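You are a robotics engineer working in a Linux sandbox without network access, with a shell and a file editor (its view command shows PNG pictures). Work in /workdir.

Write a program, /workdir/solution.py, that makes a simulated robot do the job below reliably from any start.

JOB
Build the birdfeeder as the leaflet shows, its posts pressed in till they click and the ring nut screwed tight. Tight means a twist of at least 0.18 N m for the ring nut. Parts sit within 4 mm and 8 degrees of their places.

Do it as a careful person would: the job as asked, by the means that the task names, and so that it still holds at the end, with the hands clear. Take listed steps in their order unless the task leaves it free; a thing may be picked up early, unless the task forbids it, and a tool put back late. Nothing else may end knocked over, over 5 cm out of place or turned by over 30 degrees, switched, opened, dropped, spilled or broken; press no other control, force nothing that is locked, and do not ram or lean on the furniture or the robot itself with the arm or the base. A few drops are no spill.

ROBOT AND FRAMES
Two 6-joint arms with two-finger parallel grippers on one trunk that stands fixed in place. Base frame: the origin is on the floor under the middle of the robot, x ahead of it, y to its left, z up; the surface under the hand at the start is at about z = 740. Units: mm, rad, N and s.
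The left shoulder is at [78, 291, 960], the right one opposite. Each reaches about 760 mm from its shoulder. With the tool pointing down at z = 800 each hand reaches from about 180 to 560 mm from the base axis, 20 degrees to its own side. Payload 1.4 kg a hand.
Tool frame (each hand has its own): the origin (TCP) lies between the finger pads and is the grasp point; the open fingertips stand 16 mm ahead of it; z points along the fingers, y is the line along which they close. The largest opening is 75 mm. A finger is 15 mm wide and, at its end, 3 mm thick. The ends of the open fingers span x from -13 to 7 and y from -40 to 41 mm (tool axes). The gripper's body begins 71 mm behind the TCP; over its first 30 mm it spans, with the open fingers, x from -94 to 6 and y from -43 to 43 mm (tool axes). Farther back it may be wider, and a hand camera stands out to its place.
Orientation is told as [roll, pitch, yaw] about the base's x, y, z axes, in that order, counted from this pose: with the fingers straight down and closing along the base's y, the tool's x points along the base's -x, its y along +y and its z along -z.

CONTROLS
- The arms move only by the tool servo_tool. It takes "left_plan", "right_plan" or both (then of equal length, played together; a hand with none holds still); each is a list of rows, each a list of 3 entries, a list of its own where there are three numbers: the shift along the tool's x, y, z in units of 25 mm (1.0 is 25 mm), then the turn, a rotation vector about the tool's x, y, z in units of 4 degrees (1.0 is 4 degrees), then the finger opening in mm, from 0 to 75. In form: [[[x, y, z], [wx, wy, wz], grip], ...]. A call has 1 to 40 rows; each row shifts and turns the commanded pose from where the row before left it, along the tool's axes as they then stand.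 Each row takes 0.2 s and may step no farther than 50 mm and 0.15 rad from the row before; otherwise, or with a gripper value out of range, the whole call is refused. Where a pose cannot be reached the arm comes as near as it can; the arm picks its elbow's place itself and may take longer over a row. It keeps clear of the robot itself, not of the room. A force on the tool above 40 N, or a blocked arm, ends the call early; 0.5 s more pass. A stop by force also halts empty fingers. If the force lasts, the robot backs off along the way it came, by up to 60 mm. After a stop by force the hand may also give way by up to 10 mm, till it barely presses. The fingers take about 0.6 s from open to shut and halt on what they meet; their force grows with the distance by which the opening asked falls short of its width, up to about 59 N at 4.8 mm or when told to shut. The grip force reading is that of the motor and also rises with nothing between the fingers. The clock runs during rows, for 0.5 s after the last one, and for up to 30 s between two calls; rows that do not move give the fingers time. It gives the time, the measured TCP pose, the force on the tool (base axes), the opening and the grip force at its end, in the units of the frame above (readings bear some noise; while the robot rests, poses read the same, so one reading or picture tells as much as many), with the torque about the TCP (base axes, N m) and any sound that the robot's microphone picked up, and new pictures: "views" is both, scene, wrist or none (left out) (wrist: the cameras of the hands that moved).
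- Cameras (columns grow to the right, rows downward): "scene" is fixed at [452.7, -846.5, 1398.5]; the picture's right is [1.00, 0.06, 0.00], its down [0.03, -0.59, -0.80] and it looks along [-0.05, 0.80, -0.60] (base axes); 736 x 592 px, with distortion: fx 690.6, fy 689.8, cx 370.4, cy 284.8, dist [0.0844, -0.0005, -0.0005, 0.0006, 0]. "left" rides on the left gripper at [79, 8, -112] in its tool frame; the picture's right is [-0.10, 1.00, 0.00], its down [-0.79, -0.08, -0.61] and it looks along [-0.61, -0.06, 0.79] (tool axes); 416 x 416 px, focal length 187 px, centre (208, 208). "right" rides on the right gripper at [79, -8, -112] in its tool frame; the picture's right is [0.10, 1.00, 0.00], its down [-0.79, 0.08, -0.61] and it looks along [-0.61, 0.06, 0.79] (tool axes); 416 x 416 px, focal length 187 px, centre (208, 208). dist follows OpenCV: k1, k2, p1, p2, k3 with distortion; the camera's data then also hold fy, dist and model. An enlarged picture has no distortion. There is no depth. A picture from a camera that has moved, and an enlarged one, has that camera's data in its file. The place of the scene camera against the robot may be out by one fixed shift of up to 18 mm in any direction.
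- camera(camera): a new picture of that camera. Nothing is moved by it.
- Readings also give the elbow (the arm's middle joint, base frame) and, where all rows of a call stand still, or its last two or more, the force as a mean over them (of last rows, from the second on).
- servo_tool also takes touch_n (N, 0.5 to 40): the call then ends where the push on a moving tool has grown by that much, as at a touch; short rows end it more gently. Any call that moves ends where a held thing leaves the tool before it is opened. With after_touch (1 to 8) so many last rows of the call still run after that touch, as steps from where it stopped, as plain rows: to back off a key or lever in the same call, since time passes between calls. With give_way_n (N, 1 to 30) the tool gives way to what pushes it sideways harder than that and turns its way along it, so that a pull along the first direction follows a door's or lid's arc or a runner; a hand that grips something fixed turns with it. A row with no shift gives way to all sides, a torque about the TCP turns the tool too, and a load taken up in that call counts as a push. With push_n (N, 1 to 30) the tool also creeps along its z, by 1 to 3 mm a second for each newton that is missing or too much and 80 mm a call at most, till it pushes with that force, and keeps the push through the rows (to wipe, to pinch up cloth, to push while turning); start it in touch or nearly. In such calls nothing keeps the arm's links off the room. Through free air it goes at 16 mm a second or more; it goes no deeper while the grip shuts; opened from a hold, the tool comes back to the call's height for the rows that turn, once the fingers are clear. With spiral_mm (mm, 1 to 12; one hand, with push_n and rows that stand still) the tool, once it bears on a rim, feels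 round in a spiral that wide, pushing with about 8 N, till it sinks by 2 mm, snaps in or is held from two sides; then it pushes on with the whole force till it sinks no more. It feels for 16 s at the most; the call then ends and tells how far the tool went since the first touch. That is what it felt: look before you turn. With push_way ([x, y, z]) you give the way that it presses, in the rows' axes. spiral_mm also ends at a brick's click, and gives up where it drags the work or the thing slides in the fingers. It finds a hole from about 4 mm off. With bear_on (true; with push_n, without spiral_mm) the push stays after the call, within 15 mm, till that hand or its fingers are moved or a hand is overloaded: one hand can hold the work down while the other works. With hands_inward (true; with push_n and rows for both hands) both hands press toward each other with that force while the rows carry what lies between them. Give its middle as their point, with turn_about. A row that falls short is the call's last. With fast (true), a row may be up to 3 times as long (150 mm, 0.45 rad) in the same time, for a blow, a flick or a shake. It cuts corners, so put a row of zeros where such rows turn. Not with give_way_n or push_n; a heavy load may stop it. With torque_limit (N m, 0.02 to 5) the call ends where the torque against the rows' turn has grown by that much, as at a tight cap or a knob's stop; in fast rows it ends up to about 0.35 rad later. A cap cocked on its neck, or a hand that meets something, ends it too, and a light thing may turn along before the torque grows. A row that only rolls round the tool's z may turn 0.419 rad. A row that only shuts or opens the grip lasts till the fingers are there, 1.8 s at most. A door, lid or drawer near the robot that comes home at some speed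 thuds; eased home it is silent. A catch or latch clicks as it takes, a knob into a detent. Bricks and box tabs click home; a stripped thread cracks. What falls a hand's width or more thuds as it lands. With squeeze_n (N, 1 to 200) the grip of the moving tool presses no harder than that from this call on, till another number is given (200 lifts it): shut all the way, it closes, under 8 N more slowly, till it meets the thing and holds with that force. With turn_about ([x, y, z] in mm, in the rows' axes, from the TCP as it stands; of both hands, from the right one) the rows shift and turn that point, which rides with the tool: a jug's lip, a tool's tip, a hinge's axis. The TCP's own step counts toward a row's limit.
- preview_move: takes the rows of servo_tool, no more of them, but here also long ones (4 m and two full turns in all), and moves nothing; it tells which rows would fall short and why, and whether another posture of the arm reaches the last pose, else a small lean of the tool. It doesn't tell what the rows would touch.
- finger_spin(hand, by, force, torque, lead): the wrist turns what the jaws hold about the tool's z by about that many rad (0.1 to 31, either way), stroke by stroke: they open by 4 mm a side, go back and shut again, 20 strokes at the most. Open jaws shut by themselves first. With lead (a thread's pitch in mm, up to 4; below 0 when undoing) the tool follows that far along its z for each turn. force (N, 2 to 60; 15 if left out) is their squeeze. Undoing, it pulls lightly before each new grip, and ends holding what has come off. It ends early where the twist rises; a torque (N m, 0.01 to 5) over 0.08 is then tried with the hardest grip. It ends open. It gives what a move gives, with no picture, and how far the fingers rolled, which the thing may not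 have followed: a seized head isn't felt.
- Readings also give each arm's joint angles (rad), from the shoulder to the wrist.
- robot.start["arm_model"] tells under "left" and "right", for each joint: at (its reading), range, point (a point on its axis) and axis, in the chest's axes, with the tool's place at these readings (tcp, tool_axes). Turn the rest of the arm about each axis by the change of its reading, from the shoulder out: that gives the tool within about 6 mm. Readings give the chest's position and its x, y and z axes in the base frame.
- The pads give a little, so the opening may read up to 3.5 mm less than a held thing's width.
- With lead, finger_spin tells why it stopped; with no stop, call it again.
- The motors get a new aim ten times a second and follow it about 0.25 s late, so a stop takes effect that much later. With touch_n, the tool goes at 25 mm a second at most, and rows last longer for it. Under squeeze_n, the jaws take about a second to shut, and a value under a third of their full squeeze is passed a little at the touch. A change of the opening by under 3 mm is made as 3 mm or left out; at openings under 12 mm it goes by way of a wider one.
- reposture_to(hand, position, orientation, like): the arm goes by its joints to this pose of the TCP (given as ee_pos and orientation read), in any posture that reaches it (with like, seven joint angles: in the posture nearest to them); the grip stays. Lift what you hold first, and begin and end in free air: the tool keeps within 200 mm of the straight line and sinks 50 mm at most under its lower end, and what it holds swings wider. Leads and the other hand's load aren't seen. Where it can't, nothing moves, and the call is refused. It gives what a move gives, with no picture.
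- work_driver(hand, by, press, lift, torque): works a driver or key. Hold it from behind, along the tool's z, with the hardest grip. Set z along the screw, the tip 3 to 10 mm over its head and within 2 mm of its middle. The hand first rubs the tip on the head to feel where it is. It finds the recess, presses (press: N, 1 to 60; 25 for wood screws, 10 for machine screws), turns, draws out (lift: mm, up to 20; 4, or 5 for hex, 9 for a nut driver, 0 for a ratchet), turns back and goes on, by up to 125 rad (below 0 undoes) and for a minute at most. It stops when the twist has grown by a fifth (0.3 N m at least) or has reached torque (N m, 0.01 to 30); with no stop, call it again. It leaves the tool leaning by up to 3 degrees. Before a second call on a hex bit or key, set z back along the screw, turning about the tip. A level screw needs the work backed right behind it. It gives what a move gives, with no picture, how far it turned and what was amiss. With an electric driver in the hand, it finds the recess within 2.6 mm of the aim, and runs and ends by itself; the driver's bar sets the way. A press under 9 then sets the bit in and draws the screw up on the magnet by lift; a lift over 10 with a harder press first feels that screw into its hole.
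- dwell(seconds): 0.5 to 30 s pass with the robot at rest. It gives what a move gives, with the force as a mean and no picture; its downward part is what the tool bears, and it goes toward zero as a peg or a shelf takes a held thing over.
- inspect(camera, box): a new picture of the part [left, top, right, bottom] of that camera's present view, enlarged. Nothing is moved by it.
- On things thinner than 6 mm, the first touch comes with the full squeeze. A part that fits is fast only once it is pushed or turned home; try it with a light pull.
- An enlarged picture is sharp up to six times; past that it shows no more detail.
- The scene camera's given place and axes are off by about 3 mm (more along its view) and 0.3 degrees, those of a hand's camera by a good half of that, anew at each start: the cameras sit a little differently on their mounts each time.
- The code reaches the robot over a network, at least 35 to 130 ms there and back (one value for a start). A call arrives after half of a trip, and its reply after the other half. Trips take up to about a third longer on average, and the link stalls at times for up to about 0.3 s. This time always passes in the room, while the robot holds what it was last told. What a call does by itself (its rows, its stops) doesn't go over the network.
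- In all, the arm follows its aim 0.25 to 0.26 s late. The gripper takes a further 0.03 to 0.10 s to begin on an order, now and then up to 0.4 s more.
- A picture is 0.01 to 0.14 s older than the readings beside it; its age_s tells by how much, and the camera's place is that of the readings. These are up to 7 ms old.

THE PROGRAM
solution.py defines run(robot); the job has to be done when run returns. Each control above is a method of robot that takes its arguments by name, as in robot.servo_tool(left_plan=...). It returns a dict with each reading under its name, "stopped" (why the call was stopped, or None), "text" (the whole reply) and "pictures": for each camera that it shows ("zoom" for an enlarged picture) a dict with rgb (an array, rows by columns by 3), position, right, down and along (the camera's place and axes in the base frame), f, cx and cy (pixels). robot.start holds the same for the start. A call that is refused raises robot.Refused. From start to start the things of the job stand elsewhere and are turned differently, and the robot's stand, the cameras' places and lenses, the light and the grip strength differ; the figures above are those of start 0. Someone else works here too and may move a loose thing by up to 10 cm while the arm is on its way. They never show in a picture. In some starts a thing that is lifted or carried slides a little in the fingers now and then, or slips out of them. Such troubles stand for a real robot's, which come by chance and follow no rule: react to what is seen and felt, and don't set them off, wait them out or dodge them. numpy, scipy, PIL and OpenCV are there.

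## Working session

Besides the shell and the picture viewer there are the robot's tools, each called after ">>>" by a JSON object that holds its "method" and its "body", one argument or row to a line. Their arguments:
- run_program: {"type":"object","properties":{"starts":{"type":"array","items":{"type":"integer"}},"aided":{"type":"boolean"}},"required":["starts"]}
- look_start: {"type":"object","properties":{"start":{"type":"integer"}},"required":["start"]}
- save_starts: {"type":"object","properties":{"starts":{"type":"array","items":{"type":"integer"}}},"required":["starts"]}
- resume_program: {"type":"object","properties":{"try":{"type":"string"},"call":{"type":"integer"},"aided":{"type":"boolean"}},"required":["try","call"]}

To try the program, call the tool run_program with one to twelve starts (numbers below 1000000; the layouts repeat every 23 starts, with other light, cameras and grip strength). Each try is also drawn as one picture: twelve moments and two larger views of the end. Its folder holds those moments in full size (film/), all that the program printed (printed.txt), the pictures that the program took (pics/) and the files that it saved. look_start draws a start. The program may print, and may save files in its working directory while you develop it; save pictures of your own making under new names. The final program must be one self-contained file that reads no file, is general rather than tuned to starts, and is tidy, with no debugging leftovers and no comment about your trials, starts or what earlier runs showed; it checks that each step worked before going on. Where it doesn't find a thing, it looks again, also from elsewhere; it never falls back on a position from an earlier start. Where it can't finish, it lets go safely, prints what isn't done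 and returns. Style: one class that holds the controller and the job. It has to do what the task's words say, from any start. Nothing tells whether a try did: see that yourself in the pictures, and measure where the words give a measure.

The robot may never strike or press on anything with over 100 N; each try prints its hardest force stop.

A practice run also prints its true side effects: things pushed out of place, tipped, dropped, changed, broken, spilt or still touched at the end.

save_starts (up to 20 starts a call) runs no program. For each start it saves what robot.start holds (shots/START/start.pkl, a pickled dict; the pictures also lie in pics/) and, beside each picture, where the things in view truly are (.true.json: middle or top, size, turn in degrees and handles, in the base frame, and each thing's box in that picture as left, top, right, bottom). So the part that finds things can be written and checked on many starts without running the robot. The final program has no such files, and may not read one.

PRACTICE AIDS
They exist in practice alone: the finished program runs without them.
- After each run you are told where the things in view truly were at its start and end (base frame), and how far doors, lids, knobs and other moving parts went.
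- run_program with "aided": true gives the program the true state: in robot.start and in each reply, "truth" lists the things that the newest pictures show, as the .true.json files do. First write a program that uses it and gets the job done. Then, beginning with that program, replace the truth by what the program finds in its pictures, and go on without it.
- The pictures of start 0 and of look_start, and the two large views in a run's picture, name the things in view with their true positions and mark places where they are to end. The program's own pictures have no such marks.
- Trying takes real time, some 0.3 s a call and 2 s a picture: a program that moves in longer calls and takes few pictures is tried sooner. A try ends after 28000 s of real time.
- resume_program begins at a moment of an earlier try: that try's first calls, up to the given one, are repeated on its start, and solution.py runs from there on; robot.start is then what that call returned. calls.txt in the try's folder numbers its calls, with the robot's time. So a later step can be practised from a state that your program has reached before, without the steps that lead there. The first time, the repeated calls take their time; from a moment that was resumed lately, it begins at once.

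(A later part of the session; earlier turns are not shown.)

View /workdir/pics/a.png

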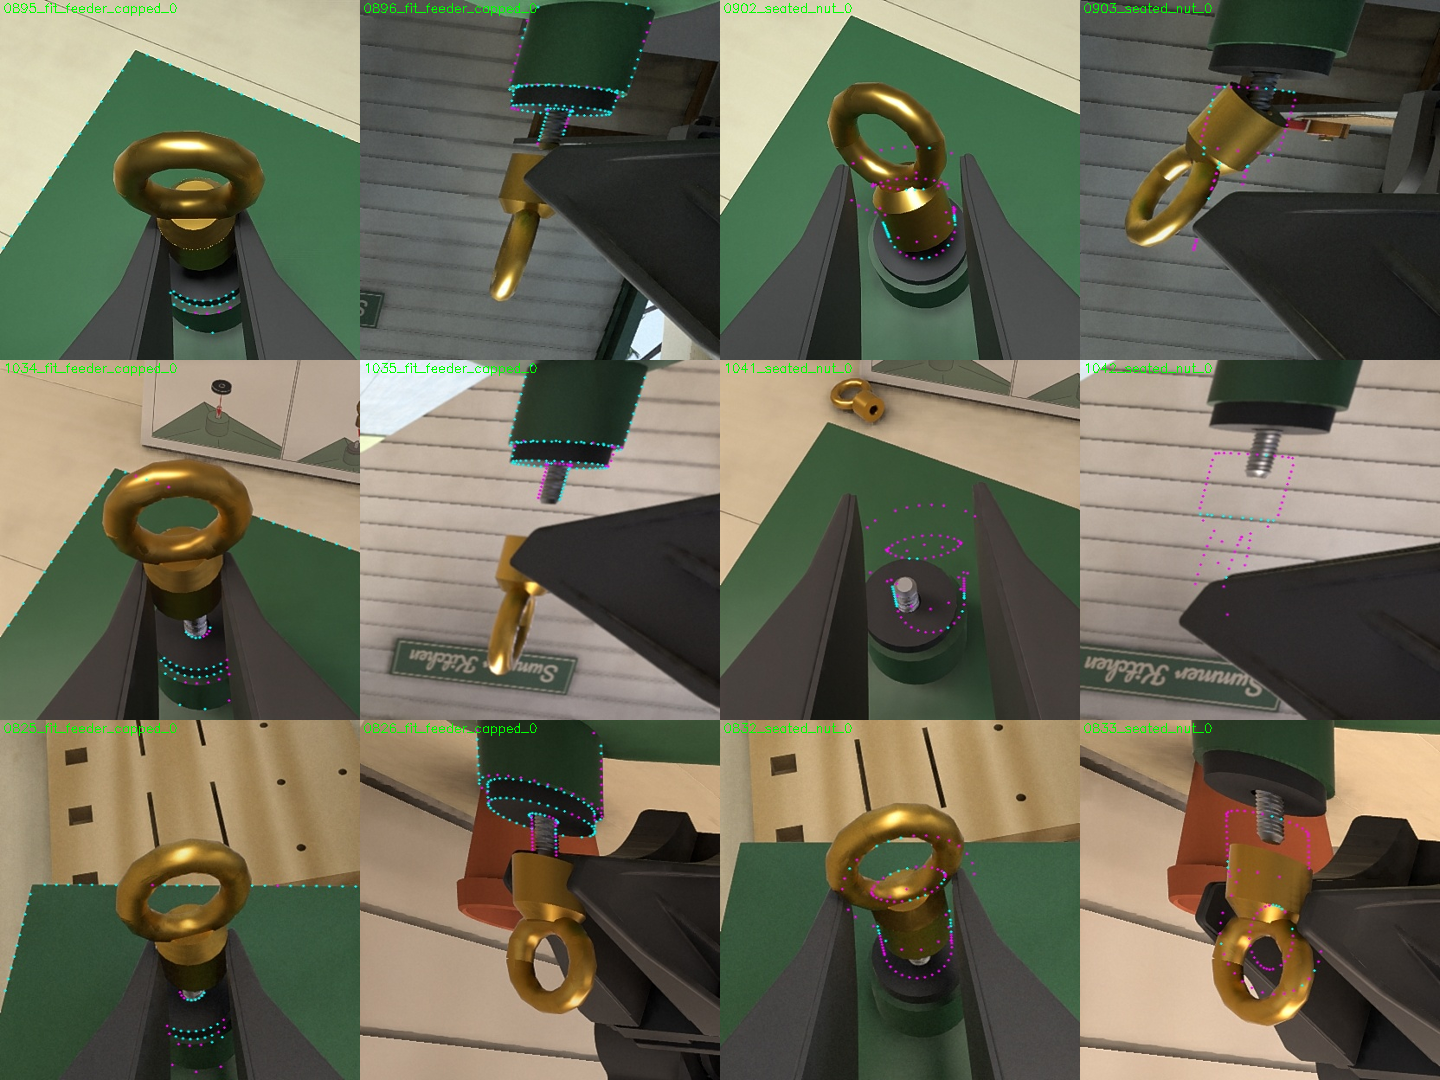

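```bash
cd /workdir && wc -l src/*.py && cat src/g_nut.py && cat src/h_main.py
```

```text
   191 src/a_geom.py
   260 src/b_models.py
   326 src/c_vision.py
   215 src/d_plan.py
   426 src/e_class.py
   383 src/f_job.py
    76 src/g_nut.py
   147 src/h_main.py
  2024 total

    # ------------------------------------------------------------ screwing the nut

    def nut_height(self, arm, nut):
        """Finds anew where the feeder's top is, and how high the nut stands above the washer."""
        seat = np.array([0, 0, WASHER_TOP])
        view = self.look(arm, carry(self.base.pose, [seat + (30 * i, 30 * j, z) for i, j in CORNERS for z in (-40, 25)]))
        found = self.fit_feeder(view, (4, 4, 2, 0.7, 0.7, 3), seat, 8)
        if found.quality < 0.4:
            raise RuntimeError('the roof cannot be made out')
        self.move(self.base, found.pose)
        found = max((locate([view], BARREL, self.base.pose @ shift(z=WASHER_TOP + height), (0.7, 0.7, 2, 1, 1, 0.1),
                            [], np.zeros(3), 1) for height in (0, 3, 6)), key=lambda result: result.count * result.quality)
        if found.quality < 0.5:
            raise RuntimeError('the nut is not on the rod')
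        nut.pose = found.pose
        return (inv(self.base.pose) @ nut.pose)[2, 3] - WASHER_TOP

    def follow(self, arm, joints, **options):
        return self.play(arm, links(arm.plain, np.array(joints))[3], **options)

    def twist(self, arm):
        return self.reading[arm.name + '_torque'][2]

    def rehearse(self, arm, joints):
        """Makes a stroke with open fingers. Returns, along it, the joints' lag and the twist that friction feigns."""
        lags, twists = [np.zeros(6)], []
        for aim in joints:
            self.follow(arm, [aim + lags[-1]])
            lags.append(aim + lags[-1] - self.joints(arm))
            twists.append(self.twist(arm))
        return np.array(lags[1:]), np.array(twists)

    def tighten(self, arm, aims, twists):
        """Turns on step by step with the hardest grip. Returns whether the twist was reached."""
        self.set_fingers(arm, 0)
        felt = [0]
        for aim, friction in zip(aims, twists):
            self.follow(arm, [aim])
            felt.append(self.twist(arm) - friction)
            if min(felt[-2:]) > TWIST:
                return True
        return False

    def screw(self, nut):
        """Screws the nut down and tight, stroke by stroke."""
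        foot = carry(self.base.pose, (0, 0, WASHER_TOP))
        (_, tools), arm = max(((widest_stroke(arm.model, foot, self.obstacles(None, nut)), arm) for arm in self.arms),
                              key=lambda option: option[0][0])
        self.park(self.other(arm))
        arm.opening = STROKE_OPENING
        self.travel(arm, shift(*foot + (0, 0, 40)) @ tools[0])
        self.move(self.base, self.base_seen(arm, np.array([0, 0, WASHER_TOP])))
        self.reach(arm, shift(*nut.pose[:3, 3] + (0, 0, 3)) @ tools[0], 12)
        self.nut_height(arm, nut)
        joints = joints_for(arm.model, shift(*nut.pose[:3, 3]) @ tools)
        lags, twists = self.rehearse(arm, joints)
        newton = np.array([winding(arm.model, aim, nut.pose[:3, 3], (0, 0, -1)) for aim in joints])
        tight = snug = False
        for _ in range(45):
            self.set_fingers(arm, STROKE_OPENING)
            self.follow(arm, joints[norm((joints - self.joints(arm)) * LEVERS, axis=1).argmin()::-1])
            height = self.nut_height(arm, nut)
            if tight:
                break
            joints = joints_for(arm.model, shift(*nut.pose[:3, 3]) @ tools)
            self.follow(arm, (joints + lags)[:2])
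            self.set_fingers(arm, 0, 15)
            if (snug and height < 1.5) or height < 0.2:
                tight = self.tighten(arm, (joints + lags + 7 * newton)[2:], twists[2:])
                self.glide(arm, arm.read, 5)
            else:
                snug = self.follow(arm, (joints + lags + 2 * newton)[2:], torque_limit=0.25)
        self.reach(arm, shift(z=45) @ self.tool(arm), 12)
        if not tight or height > 1.2:
            raise RuntimeError('the nut is not screwed down tight')

    # ------------------------------------------------------------ the whole job

    def places(self, kind):
        """For each seat for this kind of part that is still empty, the poses in which a part fits it."""
        taken = [thing.pose[:2, 3] for thing in self.all_of(kind) if thing.holder is self.base]
        return [seat @ KINDS[kind].turns for seat in seats(kind)
                if all(norm((self.base.pose @ seat)[:2, 3] - spot) > 10 for spot in taken)]

    def choose(self, kind):
        """What to do next with a part of this kind. The far and the awkward seats are filled first, and a part
        is kept back for a seat that it can only be taken to once the other parts are out of the way.
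        A perch that lies on its side goes first, while there is a choice of seats."""
        loose, places = [thing for thing in self.all_of(kind) if thing.holder is not self.base], self.places(kind)
        fallen = [thing for thing in loose if kind == 'perch' and thing.pose[2, 2] < 0.7]
        plans = [self.plan([] if fallen else loose, turns, kind) for turns in places]
        kept = [self.plan(loose, turns, kind, without=loose).thing
                for turns, plan in zip(places, plans) if not plan.thing and not fallen]
        free = [thing for thing in loose if not any(thing is other for other in kept)]
        for options in [self.plan(free, turns, kind) for turns in places if len(free) < len(loose)], plans:
            if any(plan.thing for plan in options):
                return min((plan for plan in options if plan.thing),
                           key=lambda plan: plan.value - 0.05 * (self.base.pose @ plan.place)[0, 3])
        for thing in fallen or [thing for thing in loose if thing.holder is None]:
            relays = []
            for arm in self.arms:
                spots, onward = self.stopovers(thing, np.vstack(places), arm)
                relays.append(self.plan([thing], spots, bonus=onward, arms=[arm]))
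            if any(plan.thing for plan in relays):
                return max(relays, key=lambda plan: plan.value)
        raise RuntimeError('the %s cannot be brought to its place' % kind)

    def redirect(self, plan, places, kind=None, bonus=0):
        """Sends the load to the best of the places, now that it is known how it lies in the fingers."""
        value, release = place_merits(plan.arm.model, plan.thing.grip[None], np.array([plan.width]),
                                      self.base.pose @ places, self.obstacles(), kind)
        value = value[0] + bonus + self.whim(len(places))
        if np.isfinite(value).any():
            plan.place, plan.release, plan.relay = places[value.argmax()], release[0, value.argmax()], kind is None
        return np.isfinite(value).any()

    def replan(self, plan):
        """Chooses anew where the load is to go: to a seat or, if that keeps failing, to where it can be taken afresh."""
        kind, places = plan.thing.kind, np.vstack(self.places(plan.thing.kind))
        if (self.failures < 4 or kind == 'pane') and self.redirect(plan, places, kind):
            return
        if kind != 'pane':
            spots, onward = self.stopovers(plan.thing, places, plan.arm)
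            self.redirect(plan, spots, bonus=onward)

    def put_in(self, plan):
        kind = plan.thing.kind
        self.line_up(plan)
        self.enter(plan)
        self.lower(plan)
        if kind == 'post' and not any(self.press(plan) for _ in range(3)):
            self.flaws.append('a post did not click')
        self.let_go(plan, self.base)
        if not self.seated(plan):
            if self.strayed(plan.thing):
                raise RuntimeError('the %s did not stay in its place' % kind)
            self.flaws.append('a %s could not be seen in its place' % kind)

    def install(self, kind):
        """Takes a part of this kind and brings it to its seat, or to where it can be taken better."""
        if not self.places(kind):
            return
        if any(arm.load for arm in self.arms):
            if self.failures:
                self.find_base(self.other(self.task.arm))
            self.replan(self.task)
        else:
            lost = [thing for thing in self.things if thing.lost]
            if not self.search(['base', 'rack', kind], lost[0].pose[:2, 3] if lost else (400, 0)):
                raise RuntimeError('a %s cannot be found' % kind)
            self.task = self.choose(kind)
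            self.take(self.task)
        (self.put_in if not self.task.relay else self.hand_over if kind == 'perch' else self.set_down)(self.task)

    def fill(self, kind):
        """Fills all the seats for this kind of part."""
        for _ in range(2 * len(seats(kind)) + 5):
            if not self.places(kind):
                return
            self.persist(self.install, kind)
        raise GivenUp()

    def fasten(self):
        """Screws the nut tight. After setbacks, first makes sure of the feeder and that the nut is still on it."""
        if self.failures:
            self.find_base(self.free_arm(self.base.pose[:3, 3]))
        if self.failures > 1 and self.all_of('nut'):
            self.strayed(self.all_of('nut')[0])
        self.fill('nut')
        self.screw(self.all_of('nut')[0])

    def withdraw(self):
        """Lays down what a hand still holds, and brings both hands clear."""
        if any(arm.load for arm in self.arms):
            self.park(self.other(self.task.arm))
            if self.redirect(self.task, self.free_spots(self.task.thing)):
                self.set_down(self.task)
        for arm in self.arms:
            self.park(arm)

    def recover(self):
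        """Brings the hands into free air after a step has failed, and notes a load that is gone."""
        for arm in self.arms:
            thing = arm.load
            if thing and not self.holding(self.task):
                thing.pose, thing.lost = rested(thing.kind, self.load_pose(arm)), True
                thing.grip = arm.load = None
            if not arm.load and arm.opening < 1 < self.width(arm):
                self.set_fingers(arm, opening_for(self.width(arm)))
            rise = arm.free_height - self.tool(arm)[2, 3]
            if rise > 10:
                self.reach(arm, shift(z=rise) @ self.tool(arm), 10, touch_n=20)

    def persist(self, step, *arguments):
        """Tries a step till it works, and gives up after several setbacks."""
        for self.failures in range(7):
            try:
                return step(*arguments)
            except (RuntimeError, ValueError, IndexError, cv2.error, self.robot.Refused) as trouble:
                print('Setback: %s.' % trouble)
                self.recover()
        raise GivenUp()

    def build(self):
        try:
            self.persist(self.survey)
            for kind in KINDS:
                self.fill(kind)
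            self.persist(self.fasten)
        except GivenUp:
            self.flaws += ['%d of the parts "%s" not put in' % (len(self.places(kind)), kind)
                           for kind in KINDS if self.places(kind)] if self.all_of('base') else ['nothing is built']
            self.flaws.append('the ring nut is not screwed tight')
        try:
            self.persist(self.withdraw)
        except GivenUp:
            self.flaws.append('the hands are not drawn back')
        print('Not done: %s.' % '; '.join(self.flaws) if self.flaws else 'The birdfeeder is built.')


def run(robot):
    Builder(robot).build()
```

```bash
cd /workdir && sed -n 1,420p src/f_job.py
```

```text
    # ------------------------------------------------------------ measuring parts

    def measure(self, arm, thing):
        """Finds anew, from close by, where a thing is that is to be taken. If it is gone from there, looks for it."""
        body, middle = thing.holder or thing, SHAPES[thing.kind].middle
        shape, parts = self.whole(body)
        view = self.look_at(arm, body.kind, [body.pose], 10)
        view = shadowless(view) if thing.kind == 'nut' else view
        aloft = thing.grip is not None
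        tilt = 5 if aloft else {'nut': 10, 'rack': 1}.get(body.kind, 2)
        found = locate([view], shape, body.pose if aloft else rested(body.kind, body.pose), (8, 8, 3, tilt, tilt, 6),
                       self.screens(*parts), carry(inv(body.pose) @ thing.pose, middle), 12)
        if thing.kind == 'nut':
            found = fit([view], shape, rested('nut', found.pose), (3, 3, 0.3, 0.3, 0.3, 3), self.screens(thing), 6)
        if found.quality > 0.55 and found.count > 25:
            self.move(body, found.pose)
            if body is not thing:
                body, found = thing, locate([view], SHAPES[thing.kind], thing.pose, (0.5, 0.5, 0.5, 2, 2, 1),
                                            self.screens(thing), np.zeros(3), 1)
        if found.quality < 0.5 and found.seen > 40:
            if not aloft:
                self.refind(body, arm)
            raise RuntimeError('the %s was not where it had been' % body.kind)

    def fit_feeder(self, view, spread, anchor, slide):
        """Fits the base, with the posts that are fast in it, to a view; slide is how many mm to search.
        For a load that goes on above the roof, it is the end of the rod that counts."""
        shape, parts = self.whole(self.base)
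        loads = [(SHAPES[arm.load.kind], self.load_pose(arm)) for arm in self.arms if arm.load]
        found = locate([view], shape, self.base.pose, spread, self.screens(*parts) + loads, anchor, slide)
        if loads and shape.low[2] > RIM and slide < 10:
            start = shift(*carry(self.base.pose, anchor) - carry(found.pose, anchor)) @ found.pose
            end = fit([view], ROD_END, start, (*spread[:3], 0.1, 0.1, 0.1), self.screens(self.base) + loads, 0, anchor,
                      where=found.pose)
            found = end if end.quality > 0.6 and end.count > 20 else found
        return found

    def base_seen(self, arm, point):
        """Where this arm's camera has the base, with most care for a point in the base's frame."""
        points = np.array([(125 * i, 125 * j, 10) for i, j in CORNERS] + [point + (0, 0, 20)])
        found = self.fit_feeder(self.look(arm, carry(self.base.pose, points)), (10, 10, 4, 1.3, 1.3, 3), point, 18)
        if found.quality < 0.6 or found.count < 50:
            raise RuntimeError('the base was not where it had been')
        return found.pose

    def load_pose(self, arm):
        return self.tool(arm) @ inv(arm.load.grip)

    def close_up(self, arm, plan):
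        """A picture of the load and of the guide below it."""
        points = np.vstack([carry(self.load_pose(plan.arm), np.vstack(hulls(SHAPES[plan.thing.kind]))),
                            carry(self.base.pose, plan.mouth - (0, 0, 20))])
        if plan.thing.kind == 'roof':
            points = np.vstack([points, carry(self.base.pose, [(90 * i, 90 * j, 0) for i, j in CORNERS])])
        return self.look(arm, padded(points, 12))

    def fit_load(self, plan, view, start, spread, usual, reaches=NEAR):
        """Fits the load's pose in the tool's frame to a view. Where the quality falls short of the usual one,
        the load may have slid or swung between the fingers."""
        back, shape = inv(self.tool(plan.arm)), SHAPES[plan.thing.kind]
        view = Record(**{**vars(view), 'camera': back @ view.camera, 'balls': placed_balls(back, view.balls)})
        screens, anchor = [(other, back @ where) for other, where in self.standing()], plan.grip[:3, 3]
        best = first = fit([view], shape, start, spread, screens, 0, anchor, reaches)
        for k in range(90):
            slide, swing, enough = (2.3 * k ** 0.5, 0.1, usual - 0.07) if k < 50 else (k % 7, 0.7, min(usual - 0.07, 0.62))
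            if first.seen < 25 or best.quality > enough:
                break
            slid = shift(slide * cos(2.4 * k), 0, slide * sin(2.4 * k)) @ about(1, swing * sin(1.7 * k)) @ start
            best = max(best, fit([view], shape, slid, spread, screens, 6, anchor, FAR), key=worth)
        best = best if worth(best) > 1.15 * worth(first) else first
        return best if best.quality > 0.5 and best.count > 15 else fit([], shape, start, spread, anchor=anchor)

    def squared(self, plan, load):
        """A pose of the load in the tool's frame, without what the flat pads don't allow."""
        anchor = shift(*plan.grip[:3, 3])
        planned = inv(plan.grip) @ anchor
        return nudged(planned, gap(planned, load @ anchor) * (1, 0, 1, 0, 1, 0), planned[:3, 3]) @ inv(anchor)

    def side_view(self, plan):
        """The other hand's picture of the load, placed by the feeder in it, and the fit that places it."""
        view = self.close_up(self.other(plan.arm), plan)
        view.camera = self.base.pose @ plan.eye
        found = self.fit_feeder(view, (1.5, 1.5, 1, 0.15, 0.15, 0.5), plan.mouth, 4)
        if found.quality < 0.55:
            found = self.fit_feeder(view, (5, 5, 3, 1, 1, 2), plan.mouth, 12)
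        if found.quality < 0.5:
            raise RuntimeError('the feeder is not where it had been')
        plan.eye = inv(found.pose) @ view.camera
        view.camera = self.base.pose @ plan.eye
        return view, found

    def measure_load(self, plan):
        """Finds how the load stands to its place. Each hand's camera tells what lies across its line of sight."""
        arm, thing, play = plan.arm, plan.thing, KINDS[plan.thing.kind].play
        own, tool, start = self.close_up(arm, plan), self.tool(arm), self.squared(plan, inv(thing.grip))
        base = self.fit_feeder(own, (2.5, 2.5, 2, 0.2, 0.2, 0.5), plan.mouth, 5)
        if base.quality < 0.5 or base.count < 20:
            if base.seen > 80:
                raise RuntimeError('the feeder is not where it had been')
            base = fit([], SHAPES['base'], self.base.pose, (6, 6, 4, 0.5, 0.5, 0.5), anchor=plan.mouth)
        self.move(self.base, base.pose)
        spread = (2.5, 0.3, 2.5, play, 2, play)
        held = self.fit_load(plan, own, start, spread, plan.usual[0], CLOSE if plan.gauged else NEAR)
        if plan.eye is None:
            if not plan.gauged or norm(gap(start, held.pose)[:3]) > 4:
                thing.grip = inv(held.pose)
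            plan.usual[0] = held.quality
            return
        side, placing = self.side_view(plan)
        seen = self.fit_load(plan, side, start if plan.gauged else self.squared(plan, held.pose),
                             (5, 5, 5, 1 + play, 3, 1 + play), plan.usual[1])
        if not seen.count and (not held.count or not base.count):
            raise RuntimeError('the %s cannot be seen in the hand' % thing.kind)
        foot = (tool @ seen.pose)[:3, 3]
        of_base, of_side = doubt_at(base, foot), doubt_at(placing, foot) + doubt_at(seen, foot, tool) + depth_doubt(side, foot, 3)

        def joint(held):
            of_load, miss = doubt_at(held, foot, tool) + depth_doubt(own, foot, 1.5), gap(tool @ held.pose, tool @ seen.pose)
            pull = np.linalg.solve(of_base + of_load + of_side, miss) * bool(seen.count)
            return Record(held=held, base=nudged(base.pose, -of_base @ pull, foot), discord=pull @ miss,
                          load=nudged(tool @ held.pose, of_load @ pull, foot))

        options = [joint(held)]
        if options[0].discord > 8:
            options += [joint(self.fit_load(plan, own, self.squared(plan, pose), spread, 0, CLOSE))
                        for pose in (start, seen.pose, inv(tool) @ options[0].load)]
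        best = max(options, key=lambda option: worth(option.held) / (worth(held) + 1) - option.discord / 80)
        self.move(self.base, best.base)
        thing.grip, plan.gauged, plan.usual = inv(best.load) @ tool, True, [best.held.quality, seen.quality]

    def lookouts(self, plan, height):
        """Poses of the other hand from which it sees the load from the side at this height, the best first."""
        arm, eye, kind = plan.arm, self.other(plan.arm), KINDS[plan.thing.kind]
        shape, where = SHAPES[plan.thing.kind], self.base.pose @ shift(z=height) @ plan.place
        tools = np.array([self.goal(plan, height) for height in (height, plan.release, kind.clear + 25)])
        if merit(arm.model, tools[:1], plan.width, self.obstacles())[0] == -np.inf:
            return []
        balls = arm_balls(arm.model, joints_for(arm.model, tools), hand_balls(arm.side, plan.width))
        own = unit(where[:3, 3] - (tools[0] @ arm.mount)[:3, 3])
        gazes = self.gazes(eye, where[:3, 3], (260, 310, 370, 440), range(-10, 80, 12), (-0.6, 0, 0.6), alone=True)
        steepness = 0.3 if plan.mouth[2] < POST_TOP else 0
        values, lens, others = np.zeros(len(gazes)), self.lens(eye), np.vstack(balls)
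        for k, tool in enumerate(gazes):
            mine = arm_balls(eye.model, joints_for(eye.model, tool), hand_balls(eye.side, 75))
            room = (cdist(mine[:, :3], others[:, :3]) - mine[:, 3:] - others[:, 3]).min()
            view = Record(**{**vars(lens), 'camera': tool @ eye.mount}, balls=balls[0], rgb=np.zeros((PICTURE, PICTURE)))
            ray = where[:3, 3] - view.camera[:3, 3]
            angle = norm(np.cross(unit(ray), own))
            if room > 25 and unit(ray)[2] < -steepness and angle > 0.4:
                seen = len(samples(view, shape, where, self.standing())[0])
                values[k] = min(room / 25 - 1, 1) * (seen > 20) * seen * angle * np.sqrt(np.hypot(*ray[:2])) / norm(ray)
        return gazes[np.argsort(-values)[:np.count_nonzero(values)]]

    def watch(self, plan, gazes):
        """Brings the other hand to the first of the poses from which it can make out the base."""
        eye = self.other(plan.arm)
        for tool in self.random.permutation(gazes[:20])[:3] if self.failures else gazes[:12:4]:
            try:
                self.travel(eye, tool)
                plan.eye = inv(self.base_seen(eye, plan.mouth)) @ self.lens(eye).camera
                return
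            except RuntimeError:
                continue
        if len(gazes) and self.failures < 3:
            raise RuntimeError('the %s cannot be watched' % plan.thing.kind)
        self.park(eye)

    # ------------------------------------------------------------ taking and placing

    def plan(self, things, places, kind=None, bonus=0, without=(), arms=None):
        """The best way to take one of the things and to bring it to one of the places in the base's frame."""
        best = Record(value=-np.inf, thing=None)
        for thing, arm in product(things, arms or self.arms):
            obstacles, ways = self.obstacles(None, thing, *without), ways_to_take(thing.kind, thing.pose, not kind)
            taking = pick_merits(arm.model, ways, thing.kind, thing.pose,
                                 obstacles if thing.grip is None else self.obstacles(arm, thing))
            good = np.flatnonzero(taking > -np.inf)
            if len(good) and len(places):
                placing, release = place_merits(arm.model, ways.grips[good], ways.widths[good],
                                                self.base.pose @ places, obstacles, kind)
                value = taking[good, None] + placing + bonus + self.whim((len(good), 1))
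                i, j = np.unravel_index(value.argmax(), value.shape)
                if value[i, j] > best.value:
                    best = Record(value=value[i, j], thing=thing, arm=arm, pick=ways.picks[good[i]], place=places[j],
                                  grip=ways.grips[good[i]], width=ways.widths[good[i]], release=release[i, j],
                                  relay=kind is None)
        return best

    def whim(self, size):
        """Chance values that grow with the setbacks, so that a way that failed isn't chosen again and again."""
        return 0.7 * self.failures * self.random.normal(size=size)

    def free_spots(self, thing, aloft=False):
        """Poses in the base's frame where the thing could lie as it lay, or be held upright in the air."""
        shape = SHAPES[thing.kind]
        heights, ideal = ((150, 210), (340, 60)) if aloft else ((10,), (380, 250))
        spots = np.array(list(product(range(260, 561, 50), range(-520, 521, 65), TABLE + np.array(heights))))
        room = np.min([distance(other, carry(inv(where), spots)) for other, where in self.standing(thing)], 0)
        spots = spots[room > norm(shape.high - shape.low) / 2 + 25]
        spots = spots[np.argsort(norm(np.abs(spots[:, :2]) - ideal, axis=1))[:16]]
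        rest = np.eye(4) if aloft else rested(thing.kind, thing.pose)
        rest, spots = shift(*-carry(rest, shape.middle) * (1, 1, aloft)) @ rest, spots * (1, 1, aloft)
        return (inv(self.base.pose) @ shift(*spots.T)[:, None] @ yaws(360, 30) @ rest).reshape(-1, 4, 4)

    def stopovers(self, thing, places, carrier):
        """Poses to which an arm may bring the thing so that it can be taken on to one of the places, and how well.
        A perch can't stand by itself, so it is passed to the other hand in the air."""
        aloft, obstacles = thing.kind == 'perch', self.obstacles(None, thing)
        spots = self.free_spots(thing, aloft)
        ways, onward = ways_to_take(thing.kind, self.base.pose @ spots[0]), np.full(len(spots), -np.inf)
        for arm in [self.other(carrier)] if aloft else self.arms:
            placing = place_merits(arm.model, ways.grips, ways.widths, self.base.pose @ places, obstacles,
                                   thing.kind)[0].max(1) - ways.costs
            good = np.argsort(-placing)[:min(np.isfinite(placing).sum(), 40)]
            taking = place_merits(arm.model, ways.picks[good], ways.widths[good] + 5, self.base.pose @ spots, obstacles)[0]
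            onward = np.maximum(onward, (taking + placing[good, None]).max(0, initial=-np.inf))
        good = np.argsort(-onward)[:min(np.isfinite(onward).sum(), 150 if aloft else 40)]
        return spots[good], onward[good]

    def approach(self, plan):
        """Brings the open fingers round the thing. Returns the pose that they were meant to reach."""
        arm, thing = plan.arm, plan.thing
        arm.opening = opening_for(plan.width)
        above = headroom(thing.kind, thing.pose, thing.pose @ plan.pick)
        self.travel(arm, shift(z=max(above + 15, HOVER)) @ thing.pose @ plan.pick)
        for attempt in range(5):
            self.measure(arm, thing)
            tool = thing.pose @ plan.pick
            if attempt and norm((tool - self.tool(arm))[:2, 3]) < 1.5 + 0.5 * attempt:
                break
            if not attempt:
                self.reach(arm, shift(z=above + 9) @ tool, 12)
            self.step(arm, shift(z=above) @ tool, 12 if attempt else 0, 0.9)
        if above > 16:
            self.step(arm, shift(z=8) @ tool)
        tips = carry(tool, [(7, 0, 16), (-6, 0, 16)])[:, 2].min()
        if tips < TABLE + 3:
            self.step(arm, shift(z=TABLE - 1 - tips) @ tool)
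        for _ in range(3):
            if (self.tool(arm) - tool)[2, 3] > 1.2:
                self.step(arm, tool)
        return tool

    def grasp(self, plan):
        arm, thing = plan.arm, plan.thing
        tool = self.approach(plan)
        self.set_fingers(arm, 0, 12 if thing.kind == 'cup' else 200)
        self.play(arm, [arm.aim] * 2)
        if not self.holding(plan):
            thing.lost = thing.holder is None and thing.grip is None
            raise RuntimeError('the %s was not gripped well' % thing.kind)
        thing.grip = plan.grip @ shift(*(inv(tool) @ self.tool(arm))[:3, 3] * (1, 0, 1))
        self.task, arm.load, self.other(arm).load, thing.holder = plan, thing, None, None

    def take(self, plan):
        arm = plan.arm
        self.park(self.other(arm))
        self.grasp(plan)
        above = shift(z=HOVER) @ self.tool(arm)
        if self.glide(arm, shift(z=18) @ arm.aim, 6) or self.reach(arm, above) or not self.holding(plan):
            raise RuntimeError('the %s did not come up with the hand' % plan.thing.kind)

    def hand_over(self, plan):
        """Holds the load out, and takes it with the other hand."""
        giver, taker, thing = plan.arm, self.other(plan.arm), plan.thing
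        self.park(taker)
        self.travel(giver, self.goal(plan, 0))
        thing.pose = self.load_pose(giver)
        onward = self.plan([thing], np.vstack(self.places(thing.kind)), thing.kind, arms=[taker])
        if not onward.thing:
            raise RuntimeError('the other hand cannot take the %s' % thing.kind)
        self.grasp(onward)
        self.set_fingers(giver, plan.width + 12)
        self.reach(giver, self.tool(giver) @ shift(z=-60), 10)

    def holding(self, plan):
        return max(plan.width - 4.5, 1) < self.width(plan.arm) < plan.width + 3

    def goal(self, plan, height):
        """The tool's pose with the load so high above its place."""
        return self.base.pose @ shift(z=height) @ plan.place @ plan.thing.grip

    def offset(self, plan):
        """Where the load's foot is, from its place, in the base's axes."""
        return (inv(self.base.pose) @ self.load_pose(plan.arm) - plan.place)[:3, 3]

    def line_up(self, plan):
        """Brings the load over its guide, and the other hand to where it sees both from the side."""
        arm, kind = plan.arm, KINDS[plan.thing.kind]
        plan.mouth = carry(plan.place, (0, 0, SHAPES[plan.thing.kind].low[2] + kind.mouth))
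        plan.eye, plan.gauged, plan.usual, plan.clicks = None, False, [0.95, 0.95], self.clicks
        self.park(self.other(arm))
        for height in (kind.mouth + 5, kind.clear + 50, kind.clear + 110):
            gazes = self.lookouts(plan, height)
            if len(gazes):
                break
        self.travel(arm, self.goal(plan, max(height * bool(len(gazes)), kind.clear + 20)))
        if not self.holding(plan):
            raise RuntimeError('the %s has left the hand' % plan.thing.kind)
        if plan.thing.kind != 'roof':
            self.move(self.base, self.base_seen(arm, plan.mouth))
        self.watch(plan, gazes)
        self.measure_load(plan)
        if height > kind.clear + 20:
            plan.eye = None
        arm.free_height = self.goal(plan, kind.clear + 20)[2, 3]
        self.step(arm, self.goal(plan, kind.mouth + 9))
        self.measure_load(plan)

    def enter(self, plan):
        """Brings the load into the mouth of its guide."""
        arm, mouth, inside = plan.arm, KINDS[plan.thing.kind].mouth, KINDS[plan.thing.kind].inside
        self.step(arm, self.goal(plan, mouth + 2.5))
        for attempt in range(24):
            if not self.holding(plan):
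                break
            self.measure_load(plan)
            if norm(self.offset(plan)[:2]) < 0.8 + 0.1 * attempt:
                aim = arm.aim
                self.glide(arm, shift(z=inside - 2.5 - self.offset(plan)[2]) @ aim, 5, touch_n=8)
                if self.offset(plan)[2] < inside:
                    return
                self.play(arm, [shift(z=height) @ aim for height in (12, 12, 6, 0)])
            else:
                self.step(arm, self.goal(plan, mouth + 2.5), 12, 0.8)
        raise RuntimeError('the %s does not go in' % plan.thing.kind)

    def lower(self, plan):
        """Slides the load down its guide, to where it is let go."""
        for _ in range(4):
            self.reach(plan.arm, self.goal(plan, plan.release - 3), 6, touch_n=12)
            if not self.holding(plan):
                break
            if self.clicks > plan.clicks or self.offset(plan)[2] < plan.release + (5 if plan.thing.kind == 'post' else 2):
                return
        raise RuntimeError('the %s does not slide home' % plan.thing.kind)

    def press(self, plan):
        """Presses the load down till there has been a further click, and keeps the soft wrist from swerving."""
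        arm, start = plan.arm, plan.arm.aim
        for _ in range(9):
            step = winding(arm.model, self.joints(arm), self.load_pose(arm)[:3, 3], (0, 0, -4))
            step += self.lack(arm, self.goal(plan, self.offset(plan)[2])) * (0, 0, 0, 0.7, 0.7, 0.7)
            if self.clicks > plan.clicks or self.creep(arm, step):
                break
        self.glide(arm, start, 5)
        return self.clicks > plan.clicks

    def let_go(self, plan, holder):
        arm, thing = plan.arm, plan.thing
        away = self.goal(plan, KINDS[thing.kind].clear + 20 if holder else HOVER)
        self.set_fingers(arm, plan.width + 7)
        self.play(arm, [arm.aim] * 2)
        arm.load, thing.grip, thing.holder, thing.pose = None, None, holder, self.base.pose @ plan.place
        self.reach(arm, away, 12)

    def seated(self, plan):
        """Whether a part that was let go can be seen in its place, by one hand or the other."""
        shape, thing = SHAPES[plan.thing.kind], plan.thing
        for attempt, arm in enumerate([plan.arm, self.other(plan.arm)] * 2):
            if attempt > 1:
                self.park(self.other(arm))
                if not self.face(arm, carry(thing.pose, shape.high * (0, 0, 1) + (0, 0, 8)), (240, 290, 340), 10):
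                    continue
                self.move(self.base, self.base_seen(arm, plan.place[:3, 3]))
            elif attempt and plan.eye is None:
                continue
            view = self.look(arm, padded(carry(thing.pose, np.vstack(hulls(shape))), 14))
            if attempt == 1:
                view.camera = self.base.pose @ plan.eye
            found = locate([view], shape, thing.pose, (2, 2, 2, 1, 1, 1), self.standing(thing), shape.middle, 3)
            if found.quality > 0.6 and found.count >= 15 and norm(found.pivot - carry(thing.pose, shape.middle)) < 6:
                return True
        return False

    def set_down(self, plan):
        """Lays the load on the table."""
        self.travel(plan.arm, self.goal(plan, HOVER))
        self.reach(plan.arm, self.goal(plan, 14), 12)
        self.step(plan.arm, self.goal(plan, 6))
        self.step(plan.arm, self.goal(plan, 0))
        self.let_go(plan, None)
```

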